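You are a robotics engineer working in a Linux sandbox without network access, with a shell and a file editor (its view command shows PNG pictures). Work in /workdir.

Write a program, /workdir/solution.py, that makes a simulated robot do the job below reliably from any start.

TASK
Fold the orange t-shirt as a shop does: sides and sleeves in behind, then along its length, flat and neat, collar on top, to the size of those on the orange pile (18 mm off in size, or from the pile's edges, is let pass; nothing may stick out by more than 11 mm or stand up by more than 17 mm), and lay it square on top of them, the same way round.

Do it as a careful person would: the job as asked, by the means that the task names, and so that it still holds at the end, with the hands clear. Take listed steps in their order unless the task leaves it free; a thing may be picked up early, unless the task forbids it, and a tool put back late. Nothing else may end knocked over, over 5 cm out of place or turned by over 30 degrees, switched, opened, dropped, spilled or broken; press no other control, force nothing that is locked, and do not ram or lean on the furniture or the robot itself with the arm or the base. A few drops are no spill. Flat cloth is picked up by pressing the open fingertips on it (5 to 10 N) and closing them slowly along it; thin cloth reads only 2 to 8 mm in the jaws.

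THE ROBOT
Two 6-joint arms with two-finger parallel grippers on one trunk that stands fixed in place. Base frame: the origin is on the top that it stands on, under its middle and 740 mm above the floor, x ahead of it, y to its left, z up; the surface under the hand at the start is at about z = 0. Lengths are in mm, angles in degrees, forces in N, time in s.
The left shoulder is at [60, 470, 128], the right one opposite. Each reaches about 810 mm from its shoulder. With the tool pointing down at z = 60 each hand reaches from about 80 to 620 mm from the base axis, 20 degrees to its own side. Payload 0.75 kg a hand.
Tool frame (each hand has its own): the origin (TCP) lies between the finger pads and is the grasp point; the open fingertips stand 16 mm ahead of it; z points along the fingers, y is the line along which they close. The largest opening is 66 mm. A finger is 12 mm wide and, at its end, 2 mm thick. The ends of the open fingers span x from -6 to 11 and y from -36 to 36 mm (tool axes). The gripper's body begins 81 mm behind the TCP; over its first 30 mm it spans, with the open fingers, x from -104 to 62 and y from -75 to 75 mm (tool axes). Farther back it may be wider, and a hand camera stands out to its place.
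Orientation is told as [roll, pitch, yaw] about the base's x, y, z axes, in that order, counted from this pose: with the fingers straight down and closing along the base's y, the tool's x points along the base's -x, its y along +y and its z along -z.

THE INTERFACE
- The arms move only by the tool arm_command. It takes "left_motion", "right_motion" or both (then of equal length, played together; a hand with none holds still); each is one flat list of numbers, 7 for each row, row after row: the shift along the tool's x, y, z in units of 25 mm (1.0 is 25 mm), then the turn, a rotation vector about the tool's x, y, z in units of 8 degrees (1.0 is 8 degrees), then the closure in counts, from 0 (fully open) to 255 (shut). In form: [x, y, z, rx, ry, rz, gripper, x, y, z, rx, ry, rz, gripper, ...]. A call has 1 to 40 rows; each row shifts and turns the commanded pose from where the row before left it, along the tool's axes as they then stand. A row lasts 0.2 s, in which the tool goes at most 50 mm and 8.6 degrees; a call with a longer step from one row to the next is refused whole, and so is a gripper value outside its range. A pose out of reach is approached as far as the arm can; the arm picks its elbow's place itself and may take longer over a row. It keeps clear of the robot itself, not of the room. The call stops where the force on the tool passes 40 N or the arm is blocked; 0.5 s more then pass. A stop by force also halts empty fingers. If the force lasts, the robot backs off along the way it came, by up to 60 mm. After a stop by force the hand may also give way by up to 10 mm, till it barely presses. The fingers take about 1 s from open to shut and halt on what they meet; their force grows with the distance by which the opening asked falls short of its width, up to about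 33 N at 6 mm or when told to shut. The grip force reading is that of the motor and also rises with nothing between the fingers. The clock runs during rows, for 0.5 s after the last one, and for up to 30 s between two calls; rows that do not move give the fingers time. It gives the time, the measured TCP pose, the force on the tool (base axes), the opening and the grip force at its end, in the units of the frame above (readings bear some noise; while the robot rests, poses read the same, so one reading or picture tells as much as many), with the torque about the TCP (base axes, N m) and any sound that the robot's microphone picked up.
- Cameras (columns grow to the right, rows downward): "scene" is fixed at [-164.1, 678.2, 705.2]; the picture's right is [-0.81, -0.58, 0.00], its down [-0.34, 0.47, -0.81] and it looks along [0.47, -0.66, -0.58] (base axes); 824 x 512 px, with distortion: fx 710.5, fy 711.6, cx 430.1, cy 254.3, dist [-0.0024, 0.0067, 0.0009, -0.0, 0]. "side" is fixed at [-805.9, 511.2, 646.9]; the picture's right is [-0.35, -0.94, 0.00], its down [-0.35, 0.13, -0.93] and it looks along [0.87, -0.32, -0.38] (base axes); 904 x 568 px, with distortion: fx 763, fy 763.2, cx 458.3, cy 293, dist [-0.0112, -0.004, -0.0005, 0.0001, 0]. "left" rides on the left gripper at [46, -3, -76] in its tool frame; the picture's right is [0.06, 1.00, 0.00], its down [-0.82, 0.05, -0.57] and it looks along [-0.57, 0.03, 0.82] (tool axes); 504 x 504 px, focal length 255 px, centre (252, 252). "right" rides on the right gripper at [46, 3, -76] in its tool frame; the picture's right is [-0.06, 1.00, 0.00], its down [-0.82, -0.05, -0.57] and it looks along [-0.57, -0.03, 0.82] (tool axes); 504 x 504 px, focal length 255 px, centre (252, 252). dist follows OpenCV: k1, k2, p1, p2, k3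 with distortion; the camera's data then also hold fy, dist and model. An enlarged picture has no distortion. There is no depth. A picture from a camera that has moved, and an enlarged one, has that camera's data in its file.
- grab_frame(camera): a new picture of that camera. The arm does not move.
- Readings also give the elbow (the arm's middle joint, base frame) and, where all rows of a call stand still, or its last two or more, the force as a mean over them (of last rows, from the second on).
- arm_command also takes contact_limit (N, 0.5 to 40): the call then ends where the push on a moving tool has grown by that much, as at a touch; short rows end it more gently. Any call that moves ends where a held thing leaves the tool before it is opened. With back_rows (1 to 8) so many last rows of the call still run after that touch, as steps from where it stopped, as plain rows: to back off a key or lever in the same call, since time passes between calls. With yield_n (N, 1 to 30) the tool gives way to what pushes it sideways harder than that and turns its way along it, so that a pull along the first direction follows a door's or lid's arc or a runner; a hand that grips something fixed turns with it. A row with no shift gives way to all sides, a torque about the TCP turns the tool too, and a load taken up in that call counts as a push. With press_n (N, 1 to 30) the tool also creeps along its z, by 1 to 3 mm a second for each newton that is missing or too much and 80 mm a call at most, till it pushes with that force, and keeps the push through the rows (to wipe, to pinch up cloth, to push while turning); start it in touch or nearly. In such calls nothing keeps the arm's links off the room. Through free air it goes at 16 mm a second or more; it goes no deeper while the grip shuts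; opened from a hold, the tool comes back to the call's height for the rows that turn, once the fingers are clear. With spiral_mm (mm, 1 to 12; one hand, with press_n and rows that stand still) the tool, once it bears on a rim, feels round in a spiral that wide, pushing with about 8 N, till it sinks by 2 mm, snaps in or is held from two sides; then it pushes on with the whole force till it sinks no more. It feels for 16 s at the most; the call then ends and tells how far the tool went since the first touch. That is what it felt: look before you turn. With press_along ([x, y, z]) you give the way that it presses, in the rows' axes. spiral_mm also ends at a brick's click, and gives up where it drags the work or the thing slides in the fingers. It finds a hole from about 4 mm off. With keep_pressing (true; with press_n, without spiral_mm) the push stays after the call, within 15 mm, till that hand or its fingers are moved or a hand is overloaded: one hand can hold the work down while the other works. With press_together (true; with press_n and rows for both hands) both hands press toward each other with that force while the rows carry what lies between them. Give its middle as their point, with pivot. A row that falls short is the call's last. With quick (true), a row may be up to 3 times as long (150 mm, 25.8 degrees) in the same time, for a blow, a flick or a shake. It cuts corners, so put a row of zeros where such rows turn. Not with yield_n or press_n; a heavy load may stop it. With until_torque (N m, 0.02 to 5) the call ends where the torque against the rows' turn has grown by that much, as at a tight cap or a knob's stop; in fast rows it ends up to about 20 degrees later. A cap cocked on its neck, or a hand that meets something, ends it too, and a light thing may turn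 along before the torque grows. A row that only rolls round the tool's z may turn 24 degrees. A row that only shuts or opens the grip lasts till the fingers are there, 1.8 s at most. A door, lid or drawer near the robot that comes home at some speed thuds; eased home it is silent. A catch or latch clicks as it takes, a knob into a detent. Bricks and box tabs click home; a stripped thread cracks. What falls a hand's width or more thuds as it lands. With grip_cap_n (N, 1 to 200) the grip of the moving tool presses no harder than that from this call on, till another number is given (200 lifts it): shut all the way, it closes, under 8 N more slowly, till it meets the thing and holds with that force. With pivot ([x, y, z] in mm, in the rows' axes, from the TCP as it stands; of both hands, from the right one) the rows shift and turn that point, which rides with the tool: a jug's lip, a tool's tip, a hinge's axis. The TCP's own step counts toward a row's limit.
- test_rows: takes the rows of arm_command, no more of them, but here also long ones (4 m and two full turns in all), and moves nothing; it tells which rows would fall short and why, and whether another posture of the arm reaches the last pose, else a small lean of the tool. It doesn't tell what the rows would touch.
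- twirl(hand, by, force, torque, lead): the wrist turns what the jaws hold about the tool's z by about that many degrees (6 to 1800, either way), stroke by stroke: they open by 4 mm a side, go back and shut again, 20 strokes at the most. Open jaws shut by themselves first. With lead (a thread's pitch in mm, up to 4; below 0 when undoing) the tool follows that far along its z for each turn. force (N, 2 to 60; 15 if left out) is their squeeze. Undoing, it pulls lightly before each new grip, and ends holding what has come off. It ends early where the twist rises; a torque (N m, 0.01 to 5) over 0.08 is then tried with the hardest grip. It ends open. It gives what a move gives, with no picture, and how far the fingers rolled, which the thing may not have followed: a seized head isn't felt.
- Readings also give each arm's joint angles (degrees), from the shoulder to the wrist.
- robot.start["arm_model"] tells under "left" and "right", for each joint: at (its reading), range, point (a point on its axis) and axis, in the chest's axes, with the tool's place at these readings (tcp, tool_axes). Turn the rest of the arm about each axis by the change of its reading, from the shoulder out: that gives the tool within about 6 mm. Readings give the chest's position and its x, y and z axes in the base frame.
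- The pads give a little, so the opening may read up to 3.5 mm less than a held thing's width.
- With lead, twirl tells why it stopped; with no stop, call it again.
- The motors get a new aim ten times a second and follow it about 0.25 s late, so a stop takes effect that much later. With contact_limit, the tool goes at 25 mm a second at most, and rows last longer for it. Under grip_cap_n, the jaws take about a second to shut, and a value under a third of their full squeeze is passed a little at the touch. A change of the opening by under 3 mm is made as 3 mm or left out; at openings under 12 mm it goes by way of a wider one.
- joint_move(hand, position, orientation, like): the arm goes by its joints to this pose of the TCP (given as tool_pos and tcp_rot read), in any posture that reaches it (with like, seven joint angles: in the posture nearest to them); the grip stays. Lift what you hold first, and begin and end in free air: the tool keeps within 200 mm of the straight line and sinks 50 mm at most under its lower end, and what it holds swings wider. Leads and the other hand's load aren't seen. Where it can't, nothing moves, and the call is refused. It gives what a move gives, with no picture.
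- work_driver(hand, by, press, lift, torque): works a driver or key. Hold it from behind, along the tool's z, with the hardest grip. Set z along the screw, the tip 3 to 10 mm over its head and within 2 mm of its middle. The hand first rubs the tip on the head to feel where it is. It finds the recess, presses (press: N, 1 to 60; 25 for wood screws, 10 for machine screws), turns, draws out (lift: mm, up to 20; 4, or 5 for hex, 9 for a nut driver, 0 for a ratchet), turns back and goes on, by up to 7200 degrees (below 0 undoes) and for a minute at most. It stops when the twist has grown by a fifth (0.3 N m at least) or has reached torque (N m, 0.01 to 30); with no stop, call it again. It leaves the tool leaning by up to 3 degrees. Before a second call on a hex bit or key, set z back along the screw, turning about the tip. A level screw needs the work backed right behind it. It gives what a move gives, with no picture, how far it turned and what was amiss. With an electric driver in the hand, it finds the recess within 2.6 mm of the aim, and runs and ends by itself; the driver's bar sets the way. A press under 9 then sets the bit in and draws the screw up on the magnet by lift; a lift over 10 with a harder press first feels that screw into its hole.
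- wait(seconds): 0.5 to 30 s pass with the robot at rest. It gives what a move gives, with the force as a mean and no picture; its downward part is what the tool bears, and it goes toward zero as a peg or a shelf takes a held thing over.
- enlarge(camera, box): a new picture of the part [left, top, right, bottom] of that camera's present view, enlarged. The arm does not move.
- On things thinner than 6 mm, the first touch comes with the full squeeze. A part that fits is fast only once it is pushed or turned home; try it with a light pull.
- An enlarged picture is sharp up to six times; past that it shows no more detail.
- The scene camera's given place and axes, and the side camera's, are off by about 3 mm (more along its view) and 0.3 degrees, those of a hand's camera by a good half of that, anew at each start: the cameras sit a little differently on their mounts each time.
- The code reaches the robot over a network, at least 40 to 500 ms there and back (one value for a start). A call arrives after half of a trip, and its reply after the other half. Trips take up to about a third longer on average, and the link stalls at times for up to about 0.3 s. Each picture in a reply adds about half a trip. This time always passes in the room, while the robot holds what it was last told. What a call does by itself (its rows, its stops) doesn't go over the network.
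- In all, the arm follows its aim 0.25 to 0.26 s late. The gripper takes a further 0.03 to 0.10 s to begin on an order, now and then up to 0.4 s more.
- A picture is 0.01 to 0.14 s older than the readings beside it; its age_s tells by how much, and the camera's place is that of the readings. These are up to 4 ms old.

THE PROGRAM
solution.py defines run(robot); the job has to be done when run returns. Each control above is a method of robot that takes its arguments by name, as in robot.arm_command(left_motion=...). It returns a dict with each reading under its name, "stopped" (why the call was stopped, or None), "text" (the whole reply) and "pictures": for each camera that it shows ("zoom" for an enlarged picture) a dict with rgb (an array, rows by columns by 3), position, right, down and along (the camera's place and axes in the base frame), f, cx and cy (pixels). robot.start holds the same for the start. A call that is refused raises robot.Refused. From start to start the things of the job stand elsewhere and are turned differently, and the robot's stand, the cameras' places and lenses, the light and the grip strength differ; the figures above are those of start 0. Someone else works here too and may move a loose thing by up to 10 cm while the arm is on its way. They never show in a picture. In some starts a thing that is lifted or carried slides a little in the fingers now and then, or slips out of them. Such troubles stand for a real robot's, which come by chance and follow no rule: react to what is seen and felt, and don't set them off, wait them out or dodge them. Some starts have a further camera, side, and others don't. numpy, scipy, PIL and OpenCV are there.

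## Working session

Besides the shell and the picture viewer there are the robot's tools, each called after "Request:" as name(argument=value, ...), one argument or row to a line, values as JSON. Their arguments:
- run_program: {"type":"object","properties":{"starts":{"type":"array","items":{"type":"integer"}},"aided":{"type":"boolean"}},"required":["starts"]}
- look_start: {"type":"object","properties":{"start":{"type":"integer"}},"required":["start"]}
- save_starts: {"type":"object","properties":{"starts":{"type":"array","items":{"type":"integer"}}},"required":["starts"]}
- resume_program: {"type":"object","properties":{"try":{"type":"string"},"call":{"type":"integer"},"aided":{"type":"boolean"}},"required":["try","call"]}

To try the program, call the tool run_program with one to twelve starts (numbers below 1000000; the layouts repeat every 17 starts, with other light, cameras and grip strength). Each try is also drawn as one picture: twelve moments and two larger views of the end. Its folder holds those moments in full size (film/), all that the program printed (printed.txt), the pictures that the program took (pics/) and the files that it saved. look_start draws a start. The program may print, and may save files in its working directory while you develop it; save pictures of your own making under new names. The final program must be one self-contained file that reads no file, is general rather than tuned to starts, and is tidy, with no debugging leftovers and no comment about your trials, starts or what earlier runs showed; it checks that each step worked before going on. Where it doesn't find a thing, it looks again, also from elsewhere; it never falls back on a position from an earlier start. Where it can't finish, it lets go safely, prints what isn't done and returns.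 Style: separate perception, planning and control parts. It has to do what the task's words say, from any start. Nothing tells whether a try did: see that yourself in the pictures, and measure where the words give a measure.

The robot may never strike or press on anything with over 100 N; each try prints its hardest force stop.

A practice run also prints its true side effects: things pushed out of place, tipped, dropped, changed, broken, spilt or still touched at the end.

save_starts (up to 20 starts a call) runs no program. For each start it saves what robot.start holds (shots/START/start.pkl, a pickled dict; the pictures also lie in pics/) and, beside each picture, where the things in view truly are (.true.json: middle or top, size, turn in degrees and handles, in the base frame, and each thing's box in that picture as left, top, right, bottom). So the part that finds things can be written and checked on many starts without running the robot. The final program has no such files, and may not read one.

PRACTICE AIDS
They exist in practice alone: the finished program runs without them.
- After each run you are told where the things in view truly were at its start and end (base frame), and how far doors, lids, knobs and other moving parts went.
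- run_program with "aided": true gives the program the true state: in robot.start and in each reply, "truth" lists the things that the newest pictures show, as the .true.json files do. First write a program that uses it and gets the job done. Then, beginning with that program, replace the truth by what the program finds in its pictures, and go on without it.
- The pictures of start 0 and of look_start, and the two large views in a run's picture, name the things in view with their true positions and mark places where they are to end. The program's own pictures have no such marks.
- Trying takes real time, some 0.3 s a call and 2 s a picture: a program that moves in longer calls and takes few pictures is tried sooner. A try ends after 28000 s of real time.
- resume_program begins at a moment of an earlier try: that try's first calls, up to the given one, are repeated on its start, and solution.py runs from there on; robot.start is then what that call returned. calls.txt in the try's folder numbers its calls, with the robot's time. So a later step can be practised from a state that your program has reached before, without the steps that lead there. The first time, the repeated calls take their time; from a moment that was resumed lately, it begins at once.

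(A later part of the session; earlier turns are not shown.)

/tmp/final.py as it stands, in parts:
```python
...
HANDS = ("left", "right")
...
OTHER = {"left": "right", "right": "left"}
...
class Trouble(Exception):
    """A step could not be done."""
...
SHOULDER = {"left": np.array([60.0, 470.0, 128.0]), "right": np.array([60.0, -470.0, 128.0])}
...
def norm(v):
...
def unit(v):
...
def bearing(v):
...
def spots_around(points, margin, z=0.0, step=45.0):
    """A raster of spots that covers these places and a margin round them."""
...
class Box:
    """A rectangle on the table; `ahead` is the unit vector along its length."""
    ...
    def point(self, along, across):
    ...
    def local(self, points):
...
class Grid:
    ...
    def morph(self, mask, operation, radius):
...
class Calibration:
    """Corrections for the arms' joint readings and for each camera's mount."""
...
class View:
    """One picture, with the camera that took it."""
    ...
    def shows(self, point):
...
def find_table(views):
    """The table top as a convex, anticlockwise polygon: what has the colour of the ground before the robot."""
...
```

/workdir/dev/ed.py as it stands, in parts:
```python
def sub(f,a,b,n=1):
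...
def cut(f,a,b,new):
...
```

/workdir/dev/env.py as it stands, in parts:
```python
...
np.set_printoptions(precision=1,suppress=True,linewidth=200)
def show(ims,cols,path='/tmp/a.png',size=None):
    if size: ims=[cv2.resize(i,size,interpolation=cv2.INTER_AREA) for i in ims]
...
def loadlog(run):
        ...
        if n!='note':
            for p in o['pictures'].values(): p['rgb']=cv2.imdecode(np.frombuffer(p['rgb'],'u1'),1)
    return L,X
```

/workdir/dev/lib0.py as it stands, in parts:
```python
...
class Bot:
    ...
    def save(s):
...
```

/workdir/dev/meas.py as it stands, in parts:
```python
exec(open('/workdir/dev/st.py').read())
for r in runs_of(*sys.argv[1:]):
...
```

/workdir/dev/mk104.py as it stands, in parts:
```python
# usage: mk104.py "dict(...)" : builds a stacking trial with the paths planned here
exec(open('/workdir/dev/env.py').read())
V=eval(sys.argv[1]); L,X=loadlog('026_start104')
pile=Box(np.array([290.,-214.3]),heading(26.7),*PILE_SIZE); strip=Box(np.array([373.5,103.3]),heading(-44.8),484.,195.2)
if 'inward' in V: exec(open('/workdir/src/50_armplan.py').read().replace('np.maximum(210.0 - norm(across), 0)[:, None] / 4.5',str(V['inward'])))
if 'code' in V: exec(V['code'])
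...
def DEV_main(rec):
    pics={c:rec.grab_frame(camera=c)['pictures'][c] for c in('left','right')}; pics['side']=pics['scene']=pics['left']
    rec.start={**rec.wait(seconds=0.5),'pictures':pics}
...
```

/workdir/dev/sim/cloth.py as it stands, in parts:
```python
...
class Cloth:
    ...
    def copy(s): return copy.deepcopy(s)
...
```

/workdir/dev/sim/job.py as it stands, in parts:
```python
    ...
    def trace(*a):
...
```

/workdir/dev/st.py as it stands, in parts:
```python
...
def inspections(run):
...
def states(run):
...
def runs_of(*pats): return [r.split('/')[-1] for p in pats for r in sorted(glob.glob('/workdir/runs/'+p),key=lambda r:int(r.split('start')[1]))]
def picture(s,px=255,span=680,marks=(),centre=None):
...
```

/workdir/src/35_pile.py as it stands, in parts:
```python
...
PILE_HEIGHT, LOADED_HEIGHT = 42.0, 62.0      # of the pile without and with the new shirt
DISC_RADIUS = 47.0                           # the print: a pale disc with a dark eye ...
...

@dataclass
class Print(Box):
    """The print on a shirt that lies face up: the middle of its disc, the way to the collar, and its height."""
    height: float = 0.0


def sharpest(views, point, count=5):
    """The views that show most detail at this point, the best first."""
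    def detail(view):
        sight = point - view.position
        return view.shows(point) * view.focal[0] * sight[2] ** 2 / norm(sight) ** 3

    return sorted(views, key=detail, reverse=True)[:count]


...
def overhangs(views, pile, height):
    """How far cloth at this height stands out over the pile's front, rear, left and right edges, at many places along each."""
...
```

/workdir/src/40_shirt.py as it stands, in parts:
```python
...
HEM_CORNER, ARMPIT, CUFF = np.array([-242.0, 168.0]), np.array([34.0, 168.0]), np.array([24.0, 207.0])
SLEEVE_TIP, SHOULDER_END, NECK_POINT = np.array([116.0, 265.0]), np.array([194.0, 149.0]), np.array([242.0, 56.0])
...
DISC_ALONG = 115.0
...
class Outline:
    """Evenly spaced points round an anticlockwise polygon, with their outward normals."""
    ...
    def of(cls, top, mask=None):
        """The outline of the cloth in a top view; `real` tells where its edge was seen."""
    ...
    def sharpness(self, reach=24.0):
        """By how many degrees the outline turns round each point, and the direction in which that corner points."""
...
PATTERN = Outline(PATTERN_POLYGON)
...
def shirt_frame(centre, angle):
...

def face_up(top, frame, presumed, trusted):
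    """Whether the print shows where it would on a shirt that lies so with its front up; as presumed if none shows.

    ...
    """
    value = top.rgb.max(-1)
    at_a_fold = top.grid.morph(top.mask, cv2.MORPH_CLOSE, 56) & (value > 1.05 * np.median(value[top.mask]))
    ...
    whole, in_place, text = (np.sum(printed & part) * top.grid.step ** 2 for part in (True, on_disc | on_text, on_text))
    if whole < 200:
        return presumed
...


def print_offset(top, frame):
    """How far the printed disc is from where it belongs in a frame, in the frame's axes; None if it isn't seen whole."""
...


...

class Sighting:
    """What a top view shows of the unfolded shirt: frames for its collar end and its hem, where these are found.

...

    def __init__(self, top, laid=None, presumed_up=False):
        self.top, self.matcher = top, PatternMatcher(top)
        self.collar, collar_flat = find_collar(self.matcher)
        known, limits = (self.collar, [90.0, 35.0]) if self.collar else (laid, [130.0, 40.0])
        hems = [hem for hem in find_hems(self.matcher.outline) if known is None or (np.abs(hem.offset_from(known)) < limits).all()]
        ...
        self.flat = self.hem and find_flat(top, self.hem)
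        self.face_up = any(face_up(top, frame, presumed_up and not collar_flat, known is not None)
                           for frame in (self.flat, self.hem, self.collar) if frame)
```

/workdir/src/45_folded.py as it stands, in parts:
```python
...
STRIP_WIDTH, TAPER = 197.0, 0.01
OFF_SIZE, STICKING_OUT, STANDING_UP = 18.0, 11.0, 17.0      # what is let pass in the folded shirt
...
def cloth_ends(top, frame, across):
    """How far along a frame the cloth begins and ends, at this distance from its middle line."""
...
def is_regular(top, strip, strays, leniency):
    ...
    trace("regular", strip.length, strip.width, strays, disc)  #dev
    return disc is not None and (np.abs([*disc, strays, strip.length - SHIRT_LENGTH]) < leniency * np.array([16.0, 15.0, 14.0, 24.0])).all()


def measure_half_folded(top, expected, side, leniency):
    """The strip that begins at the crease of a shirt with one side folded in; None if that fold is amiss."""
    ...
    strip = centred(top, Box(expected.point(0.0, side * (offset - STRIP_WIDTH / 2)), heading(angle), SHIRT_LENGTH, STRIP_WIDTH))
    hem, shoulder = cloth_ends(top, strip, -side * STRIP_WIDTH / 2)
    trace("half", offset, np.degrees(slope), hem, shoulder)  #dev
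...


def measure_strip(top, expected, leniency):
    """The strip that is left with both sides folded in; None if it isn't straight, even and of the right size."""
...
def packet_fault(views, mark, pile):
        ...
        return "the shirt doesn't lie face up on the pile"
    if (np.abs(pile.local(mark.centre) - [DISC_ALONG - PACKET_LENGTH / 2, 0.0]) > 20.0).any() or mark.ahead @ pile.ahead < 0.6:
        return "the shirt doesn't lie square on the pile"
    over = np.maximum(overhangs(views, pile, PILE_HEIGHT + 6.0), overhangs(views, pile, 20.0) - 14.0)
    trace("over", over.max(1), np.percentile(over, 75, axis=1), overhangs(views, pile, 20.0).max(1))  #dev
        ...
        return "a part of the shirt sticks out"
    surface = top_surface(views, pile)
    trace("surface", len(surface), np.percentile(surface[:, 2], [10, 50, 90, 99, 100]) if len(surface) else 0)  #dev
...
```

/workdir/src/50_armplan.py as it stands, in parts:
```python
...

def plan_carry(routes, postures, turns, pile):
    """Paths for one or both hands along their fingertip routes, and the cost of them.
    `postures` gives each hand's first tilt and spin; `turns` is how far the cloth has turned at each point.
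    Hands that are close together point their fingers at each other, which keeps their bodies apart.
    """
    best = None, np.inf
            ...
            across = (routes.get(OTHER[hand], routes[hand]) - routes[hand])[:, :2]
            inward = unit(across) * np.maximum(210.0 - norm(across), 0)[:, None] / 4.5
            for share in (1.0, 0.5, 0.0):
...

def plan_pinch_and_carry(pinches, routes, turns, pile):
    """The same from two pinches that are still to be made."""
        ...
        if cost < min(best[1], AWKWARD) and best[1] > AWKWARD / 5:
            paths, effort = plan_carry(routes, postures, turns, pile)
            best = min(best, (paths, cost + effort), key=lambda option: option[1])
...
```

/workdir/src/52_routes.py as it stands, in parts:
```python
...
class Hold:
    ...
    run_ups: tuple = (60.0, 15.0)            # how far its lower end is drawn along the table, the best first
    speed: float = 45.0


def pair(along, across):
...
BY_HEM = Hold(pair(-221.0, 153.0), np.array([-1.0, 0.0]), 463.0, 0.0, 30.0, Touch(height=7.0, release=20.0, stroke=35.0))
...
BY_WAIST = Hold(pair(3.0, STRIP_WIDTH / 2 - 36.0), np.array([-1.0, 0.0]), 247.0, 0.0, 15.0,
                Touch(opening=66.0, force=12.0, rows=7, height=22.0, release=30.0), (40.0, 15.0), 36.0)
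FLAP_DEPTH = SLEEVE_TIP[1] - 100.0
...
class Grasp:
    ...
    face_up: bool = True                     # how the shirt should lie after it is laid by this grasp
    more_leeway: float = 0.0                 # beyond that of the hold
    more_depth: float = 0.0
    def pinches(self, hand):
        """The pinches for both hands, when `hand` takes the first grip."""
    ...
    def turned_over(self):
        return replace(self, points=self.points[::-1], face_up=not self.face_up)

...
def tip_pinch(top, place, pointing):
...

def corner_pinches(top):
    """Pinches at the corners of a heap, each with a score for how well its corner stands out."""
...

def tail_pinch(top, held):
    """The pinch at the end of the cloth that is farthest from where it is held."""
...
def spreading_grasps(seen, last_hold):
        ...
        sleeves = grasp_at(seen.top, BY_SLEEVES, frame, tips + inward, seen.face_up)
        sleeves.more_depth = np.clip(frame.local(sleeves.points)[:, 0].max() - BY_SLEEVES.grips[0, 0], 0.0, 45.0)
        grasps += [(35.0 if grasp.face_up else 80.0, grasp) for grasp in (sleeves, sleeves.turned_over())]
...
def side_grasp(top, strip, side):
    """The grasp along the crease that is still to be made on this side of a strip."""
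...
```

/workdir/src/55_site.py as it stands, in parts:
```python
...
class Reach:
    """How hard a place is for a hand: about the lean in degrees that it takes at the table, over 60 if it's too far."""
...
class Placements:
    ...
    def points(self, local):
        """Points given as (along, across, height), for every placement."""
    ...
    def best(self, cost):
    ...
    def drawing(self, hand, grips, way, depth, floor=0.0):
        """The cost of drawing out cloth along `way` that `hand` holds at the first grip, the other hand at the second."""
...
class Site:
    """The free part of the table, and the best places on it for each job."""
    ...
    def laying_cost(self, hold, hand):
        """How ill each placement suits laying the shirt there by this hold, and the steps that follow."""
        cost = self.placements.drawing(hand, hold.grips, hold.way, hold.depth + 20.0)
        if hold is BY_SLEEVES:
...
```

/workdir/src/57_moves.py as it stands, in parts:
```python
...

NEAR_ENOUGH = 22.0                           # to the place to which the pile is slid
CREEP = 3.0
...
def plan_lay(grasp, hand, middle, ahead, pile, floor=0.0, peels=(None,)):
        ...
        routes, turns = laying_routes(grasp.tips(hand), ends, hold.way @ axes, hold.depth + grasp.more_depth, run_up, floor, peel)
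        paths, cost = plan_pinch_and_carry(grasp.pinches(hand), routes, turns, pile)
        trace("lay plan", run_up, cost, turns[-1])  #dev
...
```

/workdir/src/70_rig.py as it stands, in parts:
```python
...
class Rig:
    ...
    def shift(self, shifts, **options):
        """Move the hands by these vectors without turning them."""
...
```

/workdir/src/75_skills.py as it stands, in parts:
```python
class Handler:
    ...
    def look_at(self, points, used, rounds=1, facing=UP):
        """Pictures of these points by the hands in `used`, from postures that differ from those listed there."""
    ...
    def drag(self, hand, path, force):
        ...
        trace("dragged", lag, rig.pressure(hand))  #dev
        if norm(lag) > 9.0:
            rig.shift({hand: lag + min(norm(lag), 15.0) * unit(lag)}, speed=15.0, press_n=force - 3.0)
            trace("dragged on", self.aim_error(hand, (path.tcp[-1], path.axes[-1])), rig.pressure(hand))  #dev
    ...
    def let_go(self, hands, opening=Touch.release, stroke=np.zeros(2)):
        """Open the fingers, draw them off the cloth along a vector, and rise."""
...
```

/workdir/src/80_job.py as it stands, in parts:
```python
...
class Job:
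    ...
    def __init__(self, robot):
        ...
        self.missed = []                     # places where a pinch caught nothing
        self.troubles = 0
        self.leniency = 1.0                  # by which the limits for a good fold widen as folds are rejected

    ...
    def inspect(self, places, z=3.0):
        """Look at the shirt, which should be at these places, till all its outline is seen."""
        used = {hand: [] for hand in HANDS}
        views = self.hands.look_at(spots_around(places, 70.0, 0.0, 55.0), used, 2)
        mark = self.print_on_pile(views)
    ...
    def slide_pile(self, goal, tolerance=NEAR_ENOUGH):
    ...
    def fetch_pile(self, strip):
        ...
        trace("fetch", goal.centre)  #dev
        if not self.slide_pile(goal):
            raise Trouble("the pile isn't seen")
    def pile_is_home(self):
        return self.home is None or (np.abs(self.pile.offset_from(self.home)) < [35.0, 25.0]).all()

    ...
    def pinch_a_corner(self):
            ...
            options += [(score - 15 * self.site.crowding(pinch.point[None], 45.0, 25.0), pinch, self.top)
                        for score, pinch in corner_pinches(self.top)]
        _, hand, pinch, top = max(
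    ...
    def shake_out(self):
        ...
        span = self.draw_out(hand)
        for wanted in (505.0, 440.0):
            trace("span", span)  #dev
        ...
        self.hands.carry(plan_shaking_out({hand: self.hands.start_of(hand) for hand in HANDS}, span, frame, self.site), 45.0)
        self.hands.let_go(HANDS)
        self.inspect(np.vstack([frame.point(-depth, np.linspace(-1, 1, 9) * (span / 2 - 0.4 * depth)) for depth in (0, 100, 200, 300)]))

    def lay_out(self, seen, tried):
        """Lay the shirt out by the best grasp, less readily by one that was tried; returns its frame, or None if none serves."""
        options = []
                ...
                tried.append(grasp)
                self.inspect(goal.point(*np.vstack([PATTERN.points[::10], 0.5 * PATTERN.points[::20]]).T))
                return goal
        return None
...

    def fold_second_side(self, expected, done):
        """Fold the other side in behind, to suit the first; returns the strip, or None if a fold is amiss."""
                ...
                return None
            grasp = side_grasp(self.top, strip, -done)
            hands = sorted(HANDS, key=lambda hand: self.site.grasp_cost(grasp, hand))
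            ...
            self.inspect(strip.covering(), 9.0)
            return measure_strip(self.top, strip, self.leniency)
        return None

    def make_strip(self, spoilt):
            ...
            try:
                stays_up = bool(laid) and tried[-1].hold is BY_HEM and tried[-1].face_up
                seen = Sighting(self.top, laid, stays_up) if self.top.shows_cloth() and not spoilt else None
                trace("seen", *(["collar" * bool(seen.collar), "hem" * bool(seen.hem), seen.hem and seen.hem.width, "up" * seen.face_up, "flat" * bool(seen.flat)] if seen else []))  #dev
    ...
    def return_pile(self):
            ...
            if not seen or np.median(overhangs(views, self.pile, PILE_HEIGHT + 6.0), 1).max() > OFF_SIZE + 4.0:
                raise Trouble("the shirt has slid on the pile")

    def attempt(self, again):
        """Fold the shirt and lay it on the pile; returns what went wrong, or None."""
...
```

```bash
cd /workdir; cp -r src /tmp/src_026; cat > /tmp/p.py <<'EOF'
exec(open('dev/ed.py').read())
# hands lean inward while they carry the waist
sub('50_armplan','def plan_carry(routes, postures, turns, pile):','def plan_carry(routes, postures, turns, pile, lean_in=0.0):')
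sub('50_armplan','''    Hands that are close together point their fingers at each other, which keeps their bodies apart.
''','''    The hands point their fingers at each other by `lean_in`, or by as much as keeps their bodies apart.
''')
sub('50_armplan','inward = unit(across) * np.maximum(210.0 - norm(across), 0)[:, None] / 4.5','inward = unit(across) * np.maximum((210.0 - norm(across)) / 4.5, lean_in)[:, None]')
sub('50_armplan','def plan_pinch_and_carry(pinches, routes, turns, pile):','def plan_pinch_and_carry(pinches, routes, turns, pile, lean_in=0.0):')
sub('50_armplan','paths, effort = plan_carry(routes, postures, turns, pile)','paths, effort = plan_carry(routes, postures, turns, pile, lean_in)')
sub('52_routes','''    speed: float = 45.0
''','''    speed: float = 45.0
    lean_in: float = 0.0                     # hands that point at each other keep the flaps behind the shirt shut
''')
sub('52_routes','(40.0, 15.0), 36.0)','(40.0, 15.0), 36.0, 48.0)')
sub('57_moves','plan_pinch_and_carry(grasp.pinches(hand), routes, turns, pile)','plan_pinch_and_carry(grasp.pinches(hand), routes, turns, pile, hold.lean_in)')
# which face is up
cut('40_shirt','def face_up(top, frame, presumed, trusted):','    value = top.rgb.max(-1)','''def face_up(top, frame, trusted):
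    """Whether the print shows where it would on a shirt that lies so with its front up; None if too little of it shows.

    The disc alone tells it only in a frame that is trusted.
    """
''')
cut('40_shirt','    if whole < 200:','def print_offset','''    if whole > 200 and in_place < 0.7 * whole:
        return False
    if text > 300 and np.ptp(offset[printed & on_text][:, 1]) > 2 * DISC_RADIUS + 14:
        return True
    return trusted if in_place > 1200 else None


''')
cut('40_shirt','class Sighting:','        self.top, self.matcher','''@dataclass
class Laid:
    """The frame in which the shirt has just been laid out, and what that lay is known to leave."""
    frame: Box
    face_up: bool
    by_hem: bool
    collar_on_top: bool                      # folded down over the chest, which hides the print of a shirt that is face up


class Sighting:
    """What a top view shows of the unfolded shirt: frames for its collar end and its hem, where these are found."""

    def __init__(self, top, laid=None):
''')
sub('40_shirt','else (laid, [130.0, 40.0])','else (laid and laid.frame, [130.0, 40.0])')
sub('40_shirt','''        self.face_up = any(face_up(top, frame, presumed_up and not collar_flat, known is not None)
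                           for frame in (self.flat, self.hem, self.collar) if frame)
''','''        may_hide = bool(laid) and (laid.collar_on_top or (laid.by_hem and not collar_flat))
        trusted = known is not None and not (laid and laid.collar_on_top)
        verdicts = [face_up(top, frame, trusted) for frame in (self.flat, self.hem, self.collar) if frame]
        self.print_hidden = may_hide and laid.face_up and None in verdicts and not any(verdicts)
        self.face_up = any(verdicts) or self.print_hidden
''')
sub('52_routes','''    more_leeway: float = 0.0 ''','''    collar_on_top: bool = False
    more_leeway: float = 0.0 ''')
sub('52_routes','face_up=not self.face_up)','''face_up=not self.face_up, collar_on_top=True)

    def outcome(self, frame):
        return Laid(frame, self.face_up, self.hold is BY_HEM, self.collar_on_top)''')
sub('52_routes','''        sleeves.more_depth =''','''        sleeves.collar_on_top = seen.print_hidden
        sleeves.more_depth =''')
sub('80_job','returns its frame, or None if none serves','returns how it was laid, or None if none serves')
sub('80_job','''0.5 * PATTERN.points[::20]]).T))
                return goal''','''0.5 * PATTERN.points[::20]]).T))
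                return grasp.outcome(goal)''')
sub('80_job','''                stays_up = bool(laid) and tried[-1].hold is BY_HEM and tried[-1].face_up
                seen = Sighting(self.top, laid, stays_up)''','''                seen = Sighting(self.top, laid)''')
# the drag
sub('75_skills','''        if norm(lag) > 9.0:
            rig.shift({hand: lag + min(norm(lag), 15.0) * unit(lag)}, speed=15.0, press_n=force - 3.0)''','''        if norm(lag) > 12.0:
            rig.shift({hand: 0.65 * lag}, speed=15.0, press_n=force - 3.0)''')
sub('57_moves','NEAR_ENOUGH = 22.0 ','NEAR_ENOUGH = 30.0 ')
# the stroke after laying
sub('55_site','cost = self.placements.drawing(hand, hold.grips, hold.way, hold.depth + 20.0)','''stroke = hold.touch.stroke
        cost = self.placements.drawing(hand, hold.grips + stroke * hold.way, hold.way, hold.depth + 20.0 + stroke / 2)''')
EOF
python3 /tmp/p.py; cat dev/ed.py; grep -n "def overhangs" -A26 src/35_pile.py; grep -n "def find_humps" -A16 src/35_pile.py; grep -n "def top_surface" -A32 src/35_pile.py
```

```text
def sub(f,a,b,n=1):
    s=open(f).read(); assert a in s,(f,a[:60]); open(f,'w').write(s.replace(a,b) if n==0 else s.replace(a,b,n))
def cut(f,a,b,new):
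    s=open(f).read(); i=s.index(a); j=len(s) if b is None else s.index(b,i); open(f,'w').write(s[:i]+new+s[j:])
150:def overhangs(views, pile, height):
151-    """How far cloth at this height stands out over the pile's front, rear, left and right edges, at many places along each."""
152-    outward = np.array([pile.ahead, -pile.ahead, left_of(pile.ahead), -left_of(pile.ahead)])
153-    halves = np.repeat(PILE_SIZE / 2, 2)
154-    aside = np.linspace(-1.0, 1.0, 21) * (halves[::-1, None] - 6.0)
155-    places = pile.centre + (halves[:, None] * outward)[:, None] + aside[..., None] * left_of(outward)[:, None]
156-    out = np.arange(-25.0, 70.0)
157-    points = at_height(places[:, :, None] + out[:, None] * outward[:, None, None], height)
158-    covered, free, dark = np.zeros((3,) + points.shape[:-1], int)
159-    for view in views:
160-        usable, cloth = usable_pixels(view, None), ndimage.binary_fill_holes(is_orange(view.rgb))
161-        column, row = np.moveaxis(view.project(points), -1, 0)
162-        for votes, pixels in ((covered, cloth), (free, ~cloth & ~is_dark(view.rgb)), (dark, ~cloth & is_dark(view.rgb))):
163-            votes += ndimage.map_coordinates((usable & pixels).astype(np.float32), [row, column], order=1) > 0.5
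164-    solid = ndimage.binary_opening((free == 0) & (dark <= len(views) // 10) & (covered >= len(views) / 2), np.ones((1, 1, 5), bool))
165-    return ndimage.minimum_filter1d(np.where(solid, out + 1.0, out[0]).max(-1), 2)
166-
167-
168-def top_surface(views, pile):
169-    """Points on top of the pile, each at the height where the views agree best on the cloth's weave."""
170-    grid = Grid(12.0 - PILE_SIZE / 2, PILE_SIZE / 2 - 12.0, 2.0)
171-    places, levels = pile.point(*np.moveaxis(grid.points(), -1, 0)), np.arange(PILE_HEIGHT, 105.0, 1.5)
172-    total, squares, count = np.zeros((3, len(levels)) + grid.shape, np.float32)
173-    for view in views:
174-        shade = np.log(view.rgb.mean(-1, dtype=np.float32) + 8.0)
175-        weave = np.tanh((cv2.GaussianBlur(shade, (0, 0), 0.7) - cv2.GaussianBlur(shade, (0, 0), 3.0)) / 0.05)
176-        layers = np.dstack([weave, usable_pixels(view, None).astype(np.float32)])
189:def find_humps(surface, rise, most=3):
190-    """The highest points of a surface that stand up by more than `rise`, one for each hump."""
191-    humps = []
192-    high = surface[surface[:, 2] > np.median(surface[:, 2]) + rise] if len(surface) else surface
193-    while len(high) > 12 and len(humps) < most:
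194-        summit = high[high[:, 2] > high[:, 2].max() - 2.0]
195-        humps.append(summit[norm(summit - summit.mean(0)).argmin()])
196-        high = high[norm(high - humps[-1]) > 50.0]
197-    return humps
168:def top_surface(views, pile):
169-    """Points on top of the pile, each at the height where the views agree best on the cloth's weave."""
170-    grid = Grid(12.0 - PILE_SIZE / 2, PILE_SIZE / 2 - 12.0, 2.0)
171-    places, levels = pile.point(*np.moveaxis(grid.points(), -1, 0)), np.arange(PILE_HEIGHT, 105.0, 1.5)
172-    total, squares, count = np.zeros((3, len(levels)) + grid.shape, np.float32)
173-    for view in views:
174-        shade = np.log(view.rgb.mean(-1, dtype=np.float32) + 8.0)
175-        weave = np.tanh((cv2.GaussianBlur(shade, (0, 0), 0.7) - cv2.GaussianBlur(shade, (0, 0), 3.0)) / 0.05)
176-        layers = np.dstack([weave, usable_pixels(view, None).astype(np.float32)])
177-        for k, level in enumerate(levels):
178-            value, usable = np.moveaxis(cv2.remap(layers, view.project(at_height(places, level)).astype(np.float32), None, cv2.INTER_LINEAR), -1, 0)
179-            total[k] += value * (usable > 0.99)
180-            squares[k] += value ** 2 * (usable > 0.99)
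181-            count[k] += usable > 0.99
182-    alike, most = (ndimage.gaussian_filter(part, (0, 3, 3)) for part in (total ** 2 - squares, squares * np.maximum(count - 1, 1)))
183-    agreement = alike / (most + 1e-3)
184-    heights = levels[agreement.argmax(0)]
185-    sure = (agreement.max(0) > 0.25) & (ndimage.morphological_gradient(heights, 5) < 11.0)
186-    return at_height(places, ndimage.median_filter(heights, 7))[largest_patch(ndimage.binary_opening(sure, np.ones((7, 7), bool)))]
187-
188-
189-def find_humps(surface, rise, most=3):
190-    """The highest points of a surface that stand up by more than `rise`, one for each hump."""
191-    humps = []
192-    high = surface[surface[:, 2] > np.median(surface[:, 2]) + rise] if len(surface) else surface
193-    while len(high) > 12 and len(humps) < most:
194-        summit = high[high[:, 2] > high[:, 2].max() - 2.0]
195-        humps.append(summit[norm(summit - summit.mean(0)).argmin()])
196-        high = high[norm(high - humps[-1]) > 50.0]
197-    return humpsTraceback (most recent call last):
  File "/tmp/p.py", line 3, in <module>
    sub('50_armplan','def plan_carry(routes, postures, turns, pile):','def plan_carry(routes, postures, turns, pile, lean_in=0.0):')
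    ~~~^^^^^^^^^^^^^^^^^^^^^^^^^^^^^^^^^^^^^^^^^^^^^^^^^^^^^^^^^^^^^^^^^^^^^^^^^^^^^^^^^^^^^^^^^^^^^^^^^^^^^^^^^^^^^^^^^^^^^^^^^^^^^
  File "<string>", line 2, in sub
FileNotFoundError: [Errno 2] No such file or directory: '50_armplan'
```

```bash
cd /workdir; sed -i -E "s#^(sub|cut)\('([0-9]+_[a-z]+)'#\1('src/\2.py'#" /tmp/p.py; cat >> /tmp/p.py <<'EOF'
f='src/40_shirt.py'
sub(f,'''    collar_on_top: bool                      # folded down over the chest, which hides the print of a shirt that is face up
''','''    turned_over: bool                        # then the collar lies folded on top: it hides the print, or shows a part of the disc
''')
cut(f,'        may_hide = bool(laid)','        self.face_up = any(verdicts)','''        presumed = bool(laid) and laid.face_up and not (laid.by_hem and collar_flat)
        trusted = known is not None and not (laid and laid.turned_over)
        verdicts = [face_up(top, frame, trusted) for frame in (self.flat, self.hem, self.collar) if frame]
''')
sub(f,'any(verdicts) or self.print_hidden','any(verdicts) or (presumed and None in verdicts)')
f='src/52_routes.py'
sub(f,'    collar_on_top: bool = False\n','    turns_over: bool = False\n'); sub(f,'collar_on_top=True','turns_over=True'); sub(f,'self.collar_on_top)','self.turns_over)')
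sub(f,'        sleeves.collar_on_top = seen.print_hidden\n','')
# corners for a new shake
cut(f,'def corner_pinches(top):','def tail_pinch','''def corner_pinches(top, spent):
    """Pinches at the corners of a heap, each with a score for how well its corner stands out.

    Two corners that could be the ends of a cuff score higher, and those near the `spent` places lower.
    """
    outline = Outline.of(top)
    sharp, pointing = outline.sharpness()
    score = 0.5 * sharp + norm(outline.points - outline.points.mean(0)) - 1000 * ~outline.real
    corners = np.nonzero(score == ndimage.maximum_filter1d(score, 15, mode="wrap"))[0]
    square = corners[(sharp[corners] > 50.0) & (sharp[corners] < 125.0)]
    for first, last in zip(square, np.roll(square, -1)):
        if abs((last - first) % len(score) * Outline.STEP - norm(SLEEVE_TIP - CUFF)) < 25.0:
            score[[first, last]] += 50.0
    for place in spent:
        score -= 170.0 * (norm(outline.points - place[:2]) < 90.0)
    return [(score[k], tip_pinch(top, outline.points[k], pointing[k])) for k in corners]


''')
f='src/80_job.py'
sub(f,'corner_pinches(self.top)]','corner_pinches(self.top, self.spent)]')
sub(f,'''        self.troubles = 0
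''','''        self.spent = []                      # the corners by which the shirt was shaken out, while it lies so
        self.troubles = 0
''')
sub(f,'''        self.hands.let_go(HANDS)
        self.inspect(np.vstack([frame.point(-depth, np.linspace(-1, 1, 9) * (span / 2 - 0.4 * depth)) for depth in (0, 100, 200, 300)]))
''','''        self.hands.let_go(HANDS)
        self.inspect(np.vstack([frame.point(-depth, np.linspace(-1, 1, 9) * (span / 2 - 0.4 * depth)) for depth in (0, 100, 200, 300)]))
        self.spent = frame.point(*pair(0.0, span / 2).T)
''')
sub(f,'''        used = {hand: [] for hand in HANDS}
        views = self.hands.look_at(spots_around(places, 70.0''','''        used, self.spent = {hand: [] for hand in HANDS}, []
        views = self.hands.look_at(spots_around(places, 70.0''')
sub(f,'(505.0, 440.0)','(495.0, 440.0)')
EOF
python3 /tmp/p.py && cat > /tmp/t.py <<'EOF'
exec(open('/workdir/dev/st.py').read())
ims=[]; rows=[]
for run in runs_of('026_start*'):
    L,X=loadlog(run); notes=[o for n,k,o in L if n=='note']
    ev=[]; last=None
    for o in notes:
        w=re.sub(r'[\[\],]',' ',o).split()
        if w[0]=='lay' and w[1] in('hem','sleeve'): last=('lay',w)
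        elif w[0]=='shake': last=('shake',w)
        elif w[0] in('trouble','first','second') and w[1]!='options': last=None
        elif w[0]=='inspect': ev.append(last); last=None
    S=[s for s in states(run) if s['kind']=='inspect']
    for i,(s,e) in enumerate(zip(S,ev)):
        if e and e[0]=='shake' and (i+1==len(S) or S[i+1]['tag']=='shake'):
            w=e[1]; span=float(w[1]); fr=shirt_frame(np.array([float(w[2]),float(w[3])]),float(w[4])); sp=fr.point(*pair(0.,span/2).T)
            o=sorted(corner_pinches(s['top'],sp),key=lambda o:-o[0])
            ims.append(picture(s,250,marks=[(o[0][1].point,(0,0,255)),(o[1][1].point,(0,160,0))]+[(p,(0,0,0)) for p in sp]))
while len(ims)%6: ims.append(np.zeros_like(ims[0]))
from PIL import Image
Image.fromarray(np.vstack([np.hstack(ims[i:i+6]) for i in range(0,len(ims),6)])).save('/tmp/a.png')
EOF
python3 /tmp/t.py
```

```text
(no output)
```

View /tmp/a.png

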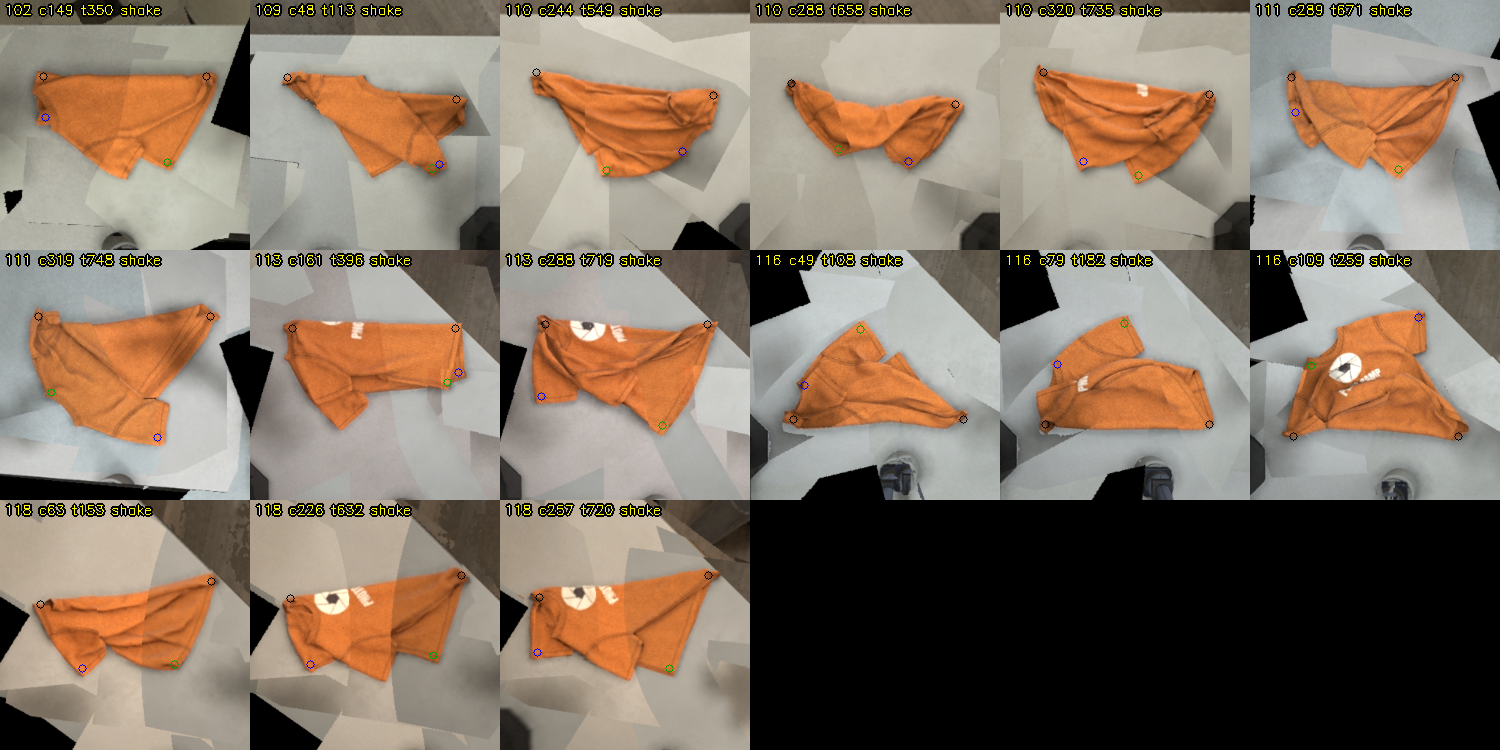

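```bash
cd /workdir; cat > /tmp/p.py <<'EOF'
exec(open('dev/ed.py').read())
f='src/52_routes.py'
cut(f,'def corner_pinches(top, spent):','def tail_pinch','''def corner_pinches(top, shaken):
    """Pinches at the corners of a heap, each with a score for how well its corner stands out.

    Of cloth that was shaken out in a frame, the part that hung lowest stands out: most often a sleeve, known by its cuff.
    """
    outline = Outline.of(top)
    sharp, pointing = outline.sharpness()
    out = -shaken.local(outline.points)[:, 0] if shaken else norm(outline.points - outline.points.mean(0))
    score = 0.5 * sharp + out - 1000 * ~outline.real
    square = np.nonzero((sharp == ndimage.maximum_filter1d(sharp, 15, mode="wrap")) & (sharp > 50.0))[0]
    for first, last in zip(square, np.roll(square, -1)):
        if abs((last - first) % len(score) * Outline.STEP - norm(SLEEVE_TIP - CUFF)) < 25.0:
            score[[first, last]] += 45.0
    return [(score[k], tip_pinch(top, outline.points[k], pointing[k]))
            for k in np.nonzero(score == ndimage.maximum_filter1d(score, 15, mode="wrap"))[0]]


''')
f='src/80_job.py'
sub(f,'corner_pinches(self.top, self.spent)]','corner_pinches(self.top, self.shaken)]')
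sub(f,'self.spent = []                      # the corners by which the shirt was shaken out, while it lies so','self.shaken = None                   # the frame in which the shirt was shaken out, while it lies so')
sub(f,'self.spent = frame.point(*pair(0.0, span / 2).T)','self.shaken = frame')
sub(f,'used, self.spent = {hand: [] for hand in HANDS}, []','used, self.shaken = {hand: [] for hand in HANDS}, None')
EOF
python3 /tmp/p.py; sed -i "s/corner_pinches(s\['top'\],sp)/corner_pinches(s['top'],fr)/" /tmp/t.py; python3 /tmp/t.py
```

```text
(no output)
```

View /tmp/a.png

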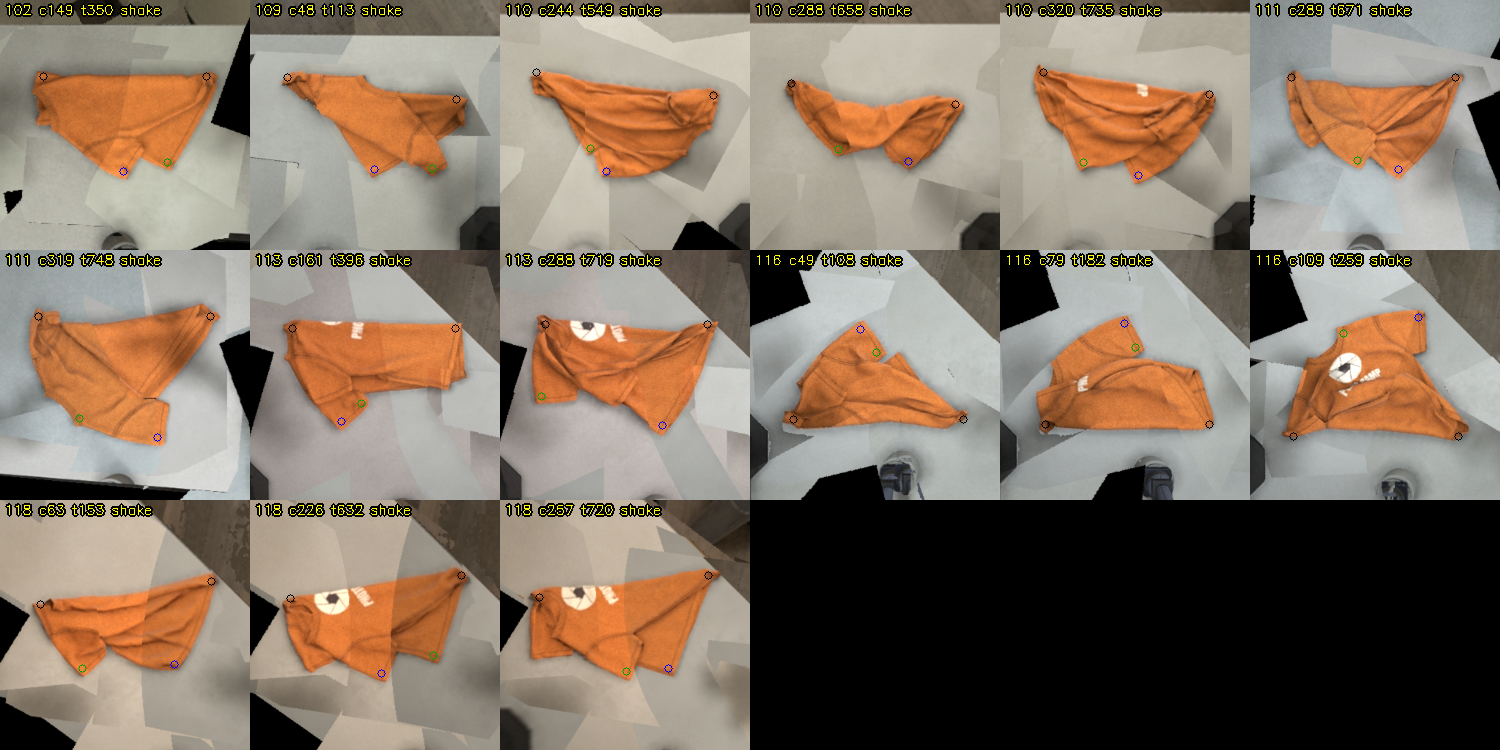

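```bash
cd /workdir; cat > /tmp/t2.py <<'EOF'
exec(open('/workdir/dev/st.py').read())
for run in runs_of('026_start*','027*','028*'):
    for i in inspections(run) if 'stack' in open(f'runs/{run}/trace.txt').read() else []:
        if i['kind']=='looked' and i['views']:
            o={z:overhangs(i['views'],i['pile'],z) for z in(10.,20.,30.,47.)}
            print(run[:3],run[-3:],i['tag'][:5].ljust(5),len(i['views']),*[' '.join('%3d'%v for v in x.max(1))+' |' for x in o.values()],'med47',*['%3d'%v for v in np.median(o[47.],1)],'| bump20',*['%3d'%v for v in o[20.].max(1)-np.median(o[20.],1)])
EOF
OMP_NUM_THREADS=1 python3 /tmp/t2.py
```

```text
026 103 stack 6  -8  -3 -10   1 |  -9  -1  -2   0 |  -5  -2   5  -2 |  -2  -4  14  -4 | med47 -25  -7   1  -9 | bump20   7   4  11   4
026 103 patte 6  -9  -1 -10   0 |  -6  -1  -2   0 |  -6  -2   5   0 |  -4  -3  16  -2 | med47 -17  -9  -5  -6 | bump20   6   3  12   4
026 103 back  6 -25   0 -25  22 | -19   4 -25  20 |  -7   5 -18  22 |  -8   7  -6  17 | med47 -25 -25 -25  11 | bump20   6  29   0  45
026 104 stack 6  -9  -3   0  14 |  -9  -3   4  21 |  -3  -4   7  16 |  -1  -5   0  10 | med47 -11 -10  -4  -2 | bump20   2   4   9  29
026 104 patte 6  -9  -3   1  18 |  -8  -3   5  22 |  -2  -3   4  18 |  -5  -5  -3  10 | med47 -10 -10  -7  -1 | bump20   3   4   9  30
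026 104 back  6 -19  -2   2  16 |  -8  -3   6  15 |   4  -5   7  12 |   5  -7   5   9 | med47  -1 -13 -10  -3 | bump20  17   5   9  23
026 105 stack 6  -5  -3  -8  31 |  -5  -2  -3  30 |  -5  -2   3  22 |  -7  -1   6   5 | med47 -15  -6  -2   0 | bump20   5   4   7  30
026 105 patte 6  -5  -4  -7  30 |  -6  -3  -1  28 |  -5  -1   3  25 | -10   2   1   7 | med47 -16  -3  -9   1 | bump20   4   3   9  27
026 105 back  6 -12   7   5  19 | -12   9  11  14 | -12   9  11   9 | -25   9  11  -3 | med47 -25   3   9 -14 | bump20   3   6   5  15
026 107 stack 6   0  -8  -8   2 |   1  -6  -3   2 |   1  -3   2   0 |   2  -2   5  -1 | med47  -3 -25  -4  -8 | bump20   8   9   7   5
026 107 patte 6  -1  -7  -8   1 |   0  -2  -2   3 |  -1   0   4   3 |   1  -1   2   2 | med47  -6  -5  -4  -9 | bump20   5   5   8   6
026 107 back  6   1  -9   4  -3 |  -1  -6  10  -4 |  -3  -5   9  -2 |  -3  -5   6  -1 | med47  -9  -7   0 -15 | bump20   4   5   8   7
026 109 stack 6  -1  -4 -12   3 |  -2  -1  -4   7 |  -5  -1   1  10 |  -5  -4   7  13 | med47 -12  -7  -1  -5 | bump20  12   4   8  11
026 109 patte 6  -1   1 -12   3 |  -2   1  -4   7 |  -5   0   4  10 |  -5   0   8  13 | med47 -12  -4  -3  -7 | bump20  12   5  10  11
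026 109 stack 12  -1  -4 -11   3 |  -2  -2  -4   6 |  -4  -1   1   9 |  -5   0   8  12 | med47 -12  -4  -3  -7 | bump20  12   4  10  11
026 109 patte 6  -1   0 -13   3 | -10   0  -4   7 |  -6   0   5  12 |  -6   1   8  14 | med47 -11  -4  -3  -5 | bump20   5   4   9  10
026 115 stack 6  -4   7 -10   6 |  -6   6  -5  14 |  -5   5  -2  20 |  -7   1  -4  12 | med47 -16  -6  -9   0 | bump20   5  19   9  17
026 116 stack 6  -3  -9   0  -4 | -12  -7   1   0 |  -5  -1   1   4 |  -2   4   2   6 | med47 -25 -25  -8  -8 | bump20   4  18   8   9
026 116 back  6 -14   7  -1  35 | -15  14   4  28 | -14  15   7  22 | -17  13   9  10 | med47 -25   9  -1 -11 | bump20  10   5  10  22
027 104 stack 6  -9  -3   1  27 | -10   0   5  27 | -11   1   5  22 | -12   1  -1  13 | med47 -15  -4  -8   0 | bump20   3   5  10  30
028 104 stack 4 -16   4  -2   3 | -15   3   4   7 |  -4   2   8  10 |  -3   1   4   9 | med47 -14  -2  -3  -4 | bump20  10   3   9  16
```

```bash
cd /workdir; cat > /tmp/p.py <<'EOF'
exec(open('dev/ed.py').read())
f='src/45_folded.py'
sub(f,'[16.0, 15.0, 14.0, 24.0]','[18.0, 22.0, 14.0, 24.0]')
sub(f,'cloth_ends(top, strip, -side * STRIP_WIDTH / 2)','cloth_ends(top, strip, -side * (STRIP_WIDTH / 2 - 9.0))')
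sub(f,'0.0]) > 20.0).any()','0.0]) > [22.0, 30.0]).any()')
cut(f,'    over = np.maximum(overhangs','    surface = top_surface','''    over, low = overhangs(views, pile, PILE_HEIGHT + 6.0), overhangs(views, pile, PILE_HEIGHT / 2 - 3.0)
    trace("over", over.max(1), np.percentile(over, 75, axis=1), low.max(1), np.median(low, 1))  #dev
    farthest, edges = over.max(1), np.percentile(over, 75, axis=1).clip(0.0)
    if (farthest > OFF_SIZE - 1.0).any() or ((farthest + edges).reshape(2, 2).mean(1) > OFF_SIZE).any():
        return "the shirt reaches too far over the pile's edges"
    if (farthest > edges + STICKING_OUT + 2.0).any():
        return "a part of the shirt sticks out"
    if (low.max(1) > np.maximum(np.median(low, 1) + 2.0 * STICKING_OUT, OFF_SIZE - 2.0)).any():
        return "a part of the shirt hangs down beside the pile"
''')
f='src/80_job.py'
sub(f,'(495.0, 440.0)','(480.0, 440.0)')
cut(f,'    def fold_second_side','            grasp = side_grasp(self.top, strip, -done)','''    def fold_second_side(self, strip, done):
        """Fold the other side in behind, to suit the first, and again if it sticks out; returns the strip, or None if it is amiss."""
        for _ in range(3):
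            halves = ((measure_half_folded(self.top, strip, side, self.leniency), side) for side in (done, -done))
            strip, done = next((half for half in halves if half[0]), (None, done))
            if strip is None:
                return None
''')
sub(f,'''            return measure_strip(self.top, strip, self.leniency)
        return None''','''            finished = measure_strip(self.top, strip, self.leniency)
            if finished:
                return finished
        return None''')
sub(f,'if not self.slide_pile(goal):','if not self.slide_pile(goal, 22.0):')
sub(f,'< [35.0, 25.0]','< [40.0, 25.0]')
sub(f,'''                raise Trouble("the shirt has slid on the pile")
''','''                raise Trouble("the shirt has slid on the pile")
            self.pat_humps(views)
''')
EOF
python3 /tmp/p.py; cat > /tmp/t3.py <<'EOF'
exec(open('/workdir/dev/st.py').read())
def work(run):
    L,X=loadlog(run); notes=[o for n,k,o in L if n=='note']; ev=[]; last=None; out=run[-3:]+': '
    for o in notes:
        w=re.sub(r'[\[\],]',' ',o).split()
        if w[0]=='lay' and w[1] in('hem','sleeve'): last=w
        elif w[0] in('trouble','first','second','shake') and w[1]!='options': last=None
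        elif w[0]=='inspect': ev.append(last); last=None
    S=[s for s in states(run) if s['kind']=='inspect']; prev=None; old=[('up' in o.split()) for o in notes if o.startswith('seen')]
    for s,w in zip(S,ev):
        if s['tag'] in('first','strip'): continue
        laid=None
        if w:
            fr=shirt_frame(np.array([float(w[9]),float(w[10])]),float(w[11])); up=w[12]=='True'
            laid=Laid(fr,up,w[1]=='hem',w[1]=='sleeve' and up!=prev_old)
        z=Sighting(s['top'],laid); prev_old=Sighting(s['top'],laid and replace(laid,face_up=laid.face_up and laid.by_hem,turned_over=False)).face_up
        out+=f"c{s['call']}{s['tag'][:2]}{'T' if laid and laid.turned_over else ''}:{'UP' if z.face_up else 'dn'}{'*' if z.flat else ''} "
    return out
with mp.Pool(2) as p: print('\n'.join(p.map(work,runs_of('026_start*'))))
EOF
OMP_NUM_THREADS=1 python3 /tmp/t3.py
```

```text
102: c64sh:dn c78slT:UP c91slT:UP c104he:dn c118slT:UP c149sh:dn c189sh:dn c202slT:UP c215slT:UP c228he:dn c241slT:UP c271sh:dn c286slT:UP c299slT:UP 
103: c79sh:dn c92he:UP* 
104: c63sh:UP c76sl:UP c93he:UP c107sl:UP c120he:UP* 
105: c62sh:dn c75slT:dn c88slT:UP c101he:dn c116slT:UP c148sh:dn c162slT:UP c175slT:UP c188slT:UP c202he:dn c223sh:UP c237sl:UP c252he:UP* 
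107: c64sh:UP c77sl:UP c90he:UP* 
109: c48sh:dn c78sh:UP c91sl:UP c104he:UP* 
110: c62sh:dn c75he:dn c89slT:UP c102slT:UP c115slT:UP c147sh:UP c160sl:UP c173he:UP* c244sh:dn c288sh:dn c320sh:dn 
111: c48sh:dn c61slT:UP c74slT:UP c87he:dn c100slT:UP c131sh:dn c145slT:UP c158slT:UP c174he:dn c194sh:dn c207slT:UP c220slT:UP c233he:dn c247slT:UP c289sh:dn c319sh:dn 
113: c63sh:UP c76sl:UP c90sl:UP c103he:UP* c161sh:dn c201sh:dn c215slT:UP c229he:UP* c288sh:dn 
115: c63sh:dn c76slT:UP c89slT:UP c106he:dn c119slT:UP c132he:UP* 
116: c49sh:dn c79sh:dn c109sh:dn c139sh:UP c155sl:UP c169he:UP* 
118: c63sh:dn c93sh:UP c106sl:UP c122he:dn c164sh:UP c177sl:UP c196he:dn c226sh:dn c257sh:dn 
```

```bash
cd /workdir; cat > /tmp/t4.py <<'EOF'
exec(open('/workdir/dev/st.py').read())
from PIL import Image
s=[s for s in states('026_start105') if s['call']==75][0]; top=s['top']; z=Sighting(top); fr=z.hem
value = top.rgb.max(-1)
at_a_fold = top.grid.morph(top.mask, cv2.MORPH_CLOSE, 56) & (value > 1.05 * np.median(value[top.mask]))
offset = fr.local(top.grid.points()) - [DISC_ALONG, 0.0]; on_disc = norm(offset) < DISC_RADIUS + 25
a=~top.orange & top.grid.morph(top.mask, cv2.MORPH_ERODE, 5); b=~top.orange&at_a_fold&on_disc
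print(a.sum()*4,b.sum()*4,face_up(top,fr,False),z.collar, [l for l in open('runs/026_start105/trace.txt') if l.startswith('# lay sl')][0])
im=np.clip(top.rgb,0,255).astype('u1').copy(); im[a]=(0,0,255); im[b]=(0,255,0); Image.fromarray(im).save('/tmp/a.png')
EOF
python3 /tmp/t4.py
```

```text
240 0 False None # lay sleeve left [[264.1, 303.0, 0.0], [465.5, -98.9, 0.0]] [482.0, 224.0] -7.5 True 0.0 2.7
```

```bash
cd /workdir; sed -i 's/if whole > 200 and in_place/if whole > 700 and in_place/' src/40_shirt.py; cat > /tmp/t5.py <<'EOF'
exec(open('/workdir/dev/env.py').read())
r=Reach()
for run in('026_start104','026_start105','026_start113','026_start115'):
    L,X=loadlog(run); c=Calibration(L[0][2]); c.values=X['cal']; home=Box(**X['pile'])
    views=[View(k['camera'],list(o['pictures'].values())[0],c) for n,k,o in L[1:30] if n=='grab_frame'][:12]
    w=[re.sub(r'[\[\],]',' ',o).split() for n,k,o in L if n=='note' and o.startswith('pileat')][0]; pile=replace(home,centre=np.array([float(w[1]),float(w[2])]))
    site=Site(find_table(views),pile,home,r)
    for h in HANDS:
        g,cst=site.placements.best(site.laying_cost(BY_HEM,h)); P=g.point(*(BY_HEM.grips+41*BY_HEM.way).T)
        print(run[-3:],h,g.centre,round(bearing(g.ahead)),round(cst,1),[round(norm(p-SHOULDER[w][:2])) for p,w in zip(P,(h,OTHER[h]))])
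EOF
OMP_NUM_THREADS=1 python3 /tmp/t5.py & (VAR="dict(real=200)" timeout 300 python3 dev/sim/job.py down 2 > /tmp/o.txt 2>&1; tail -5 /tmp/o.txt; grep -E "seen|lay (hem|sl)|first [TF]|second|stack|packet|Trace|Error|failed" /tmp/job2.txt | cut -c1-120 | tail -20); wait; pkill -f sim/job.py
```

```text
104 left [ 370. -112.] 23 16.9 [541, 172]
104 right [306.  64.] -158 13.7 [736, 460]
105 left [306.  32.] 0 24.5 [285, 349]
105 right [338. 128.] 158 16.6 [583, 652]
113 left [338.  16.] 7 17.8 [337, 303]
113 right [370.  96.] 158 13.3 [591, 695]
115 left [306. -32.] -15 17.4 [288, 361]
115 right [306.  64.] -158 12.5 [736, 460]
2 | RESULT [-125,124,-97,114] 44 | RESULT [-133,122,-98,118] 37 | END left [] | END 318 pile 11 0 [-142,117,-101,121] real 124
24 seen collar hem 333  
24 lay sleeve right [[448,-122,0],[449,345,0]] [306,288] 150 True 0 1
52 seen  hem 333 up 
52 lay hem right [[417,37,0],[574,296,0]] [242,160] -158 True 0 0
80 seen collar hem 333 up flat
80 first False right 1 [[85,7,0],[490,167,0]] [306,192] -38
113 second right [[401,-5,0],[60,252,0]] [294,191] -37
167 stack [[333,233,0],[260,138,0]] [294,187] -37 [205,-123] 26
199 looked stacked 6 [205,-123] 26
231 packet 6 the shirt doesn't lie flat [0,14] -6 62
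242 looked stacked 12 [205,-123] 26
284 packet 6 None [-3,16] -6 59
```

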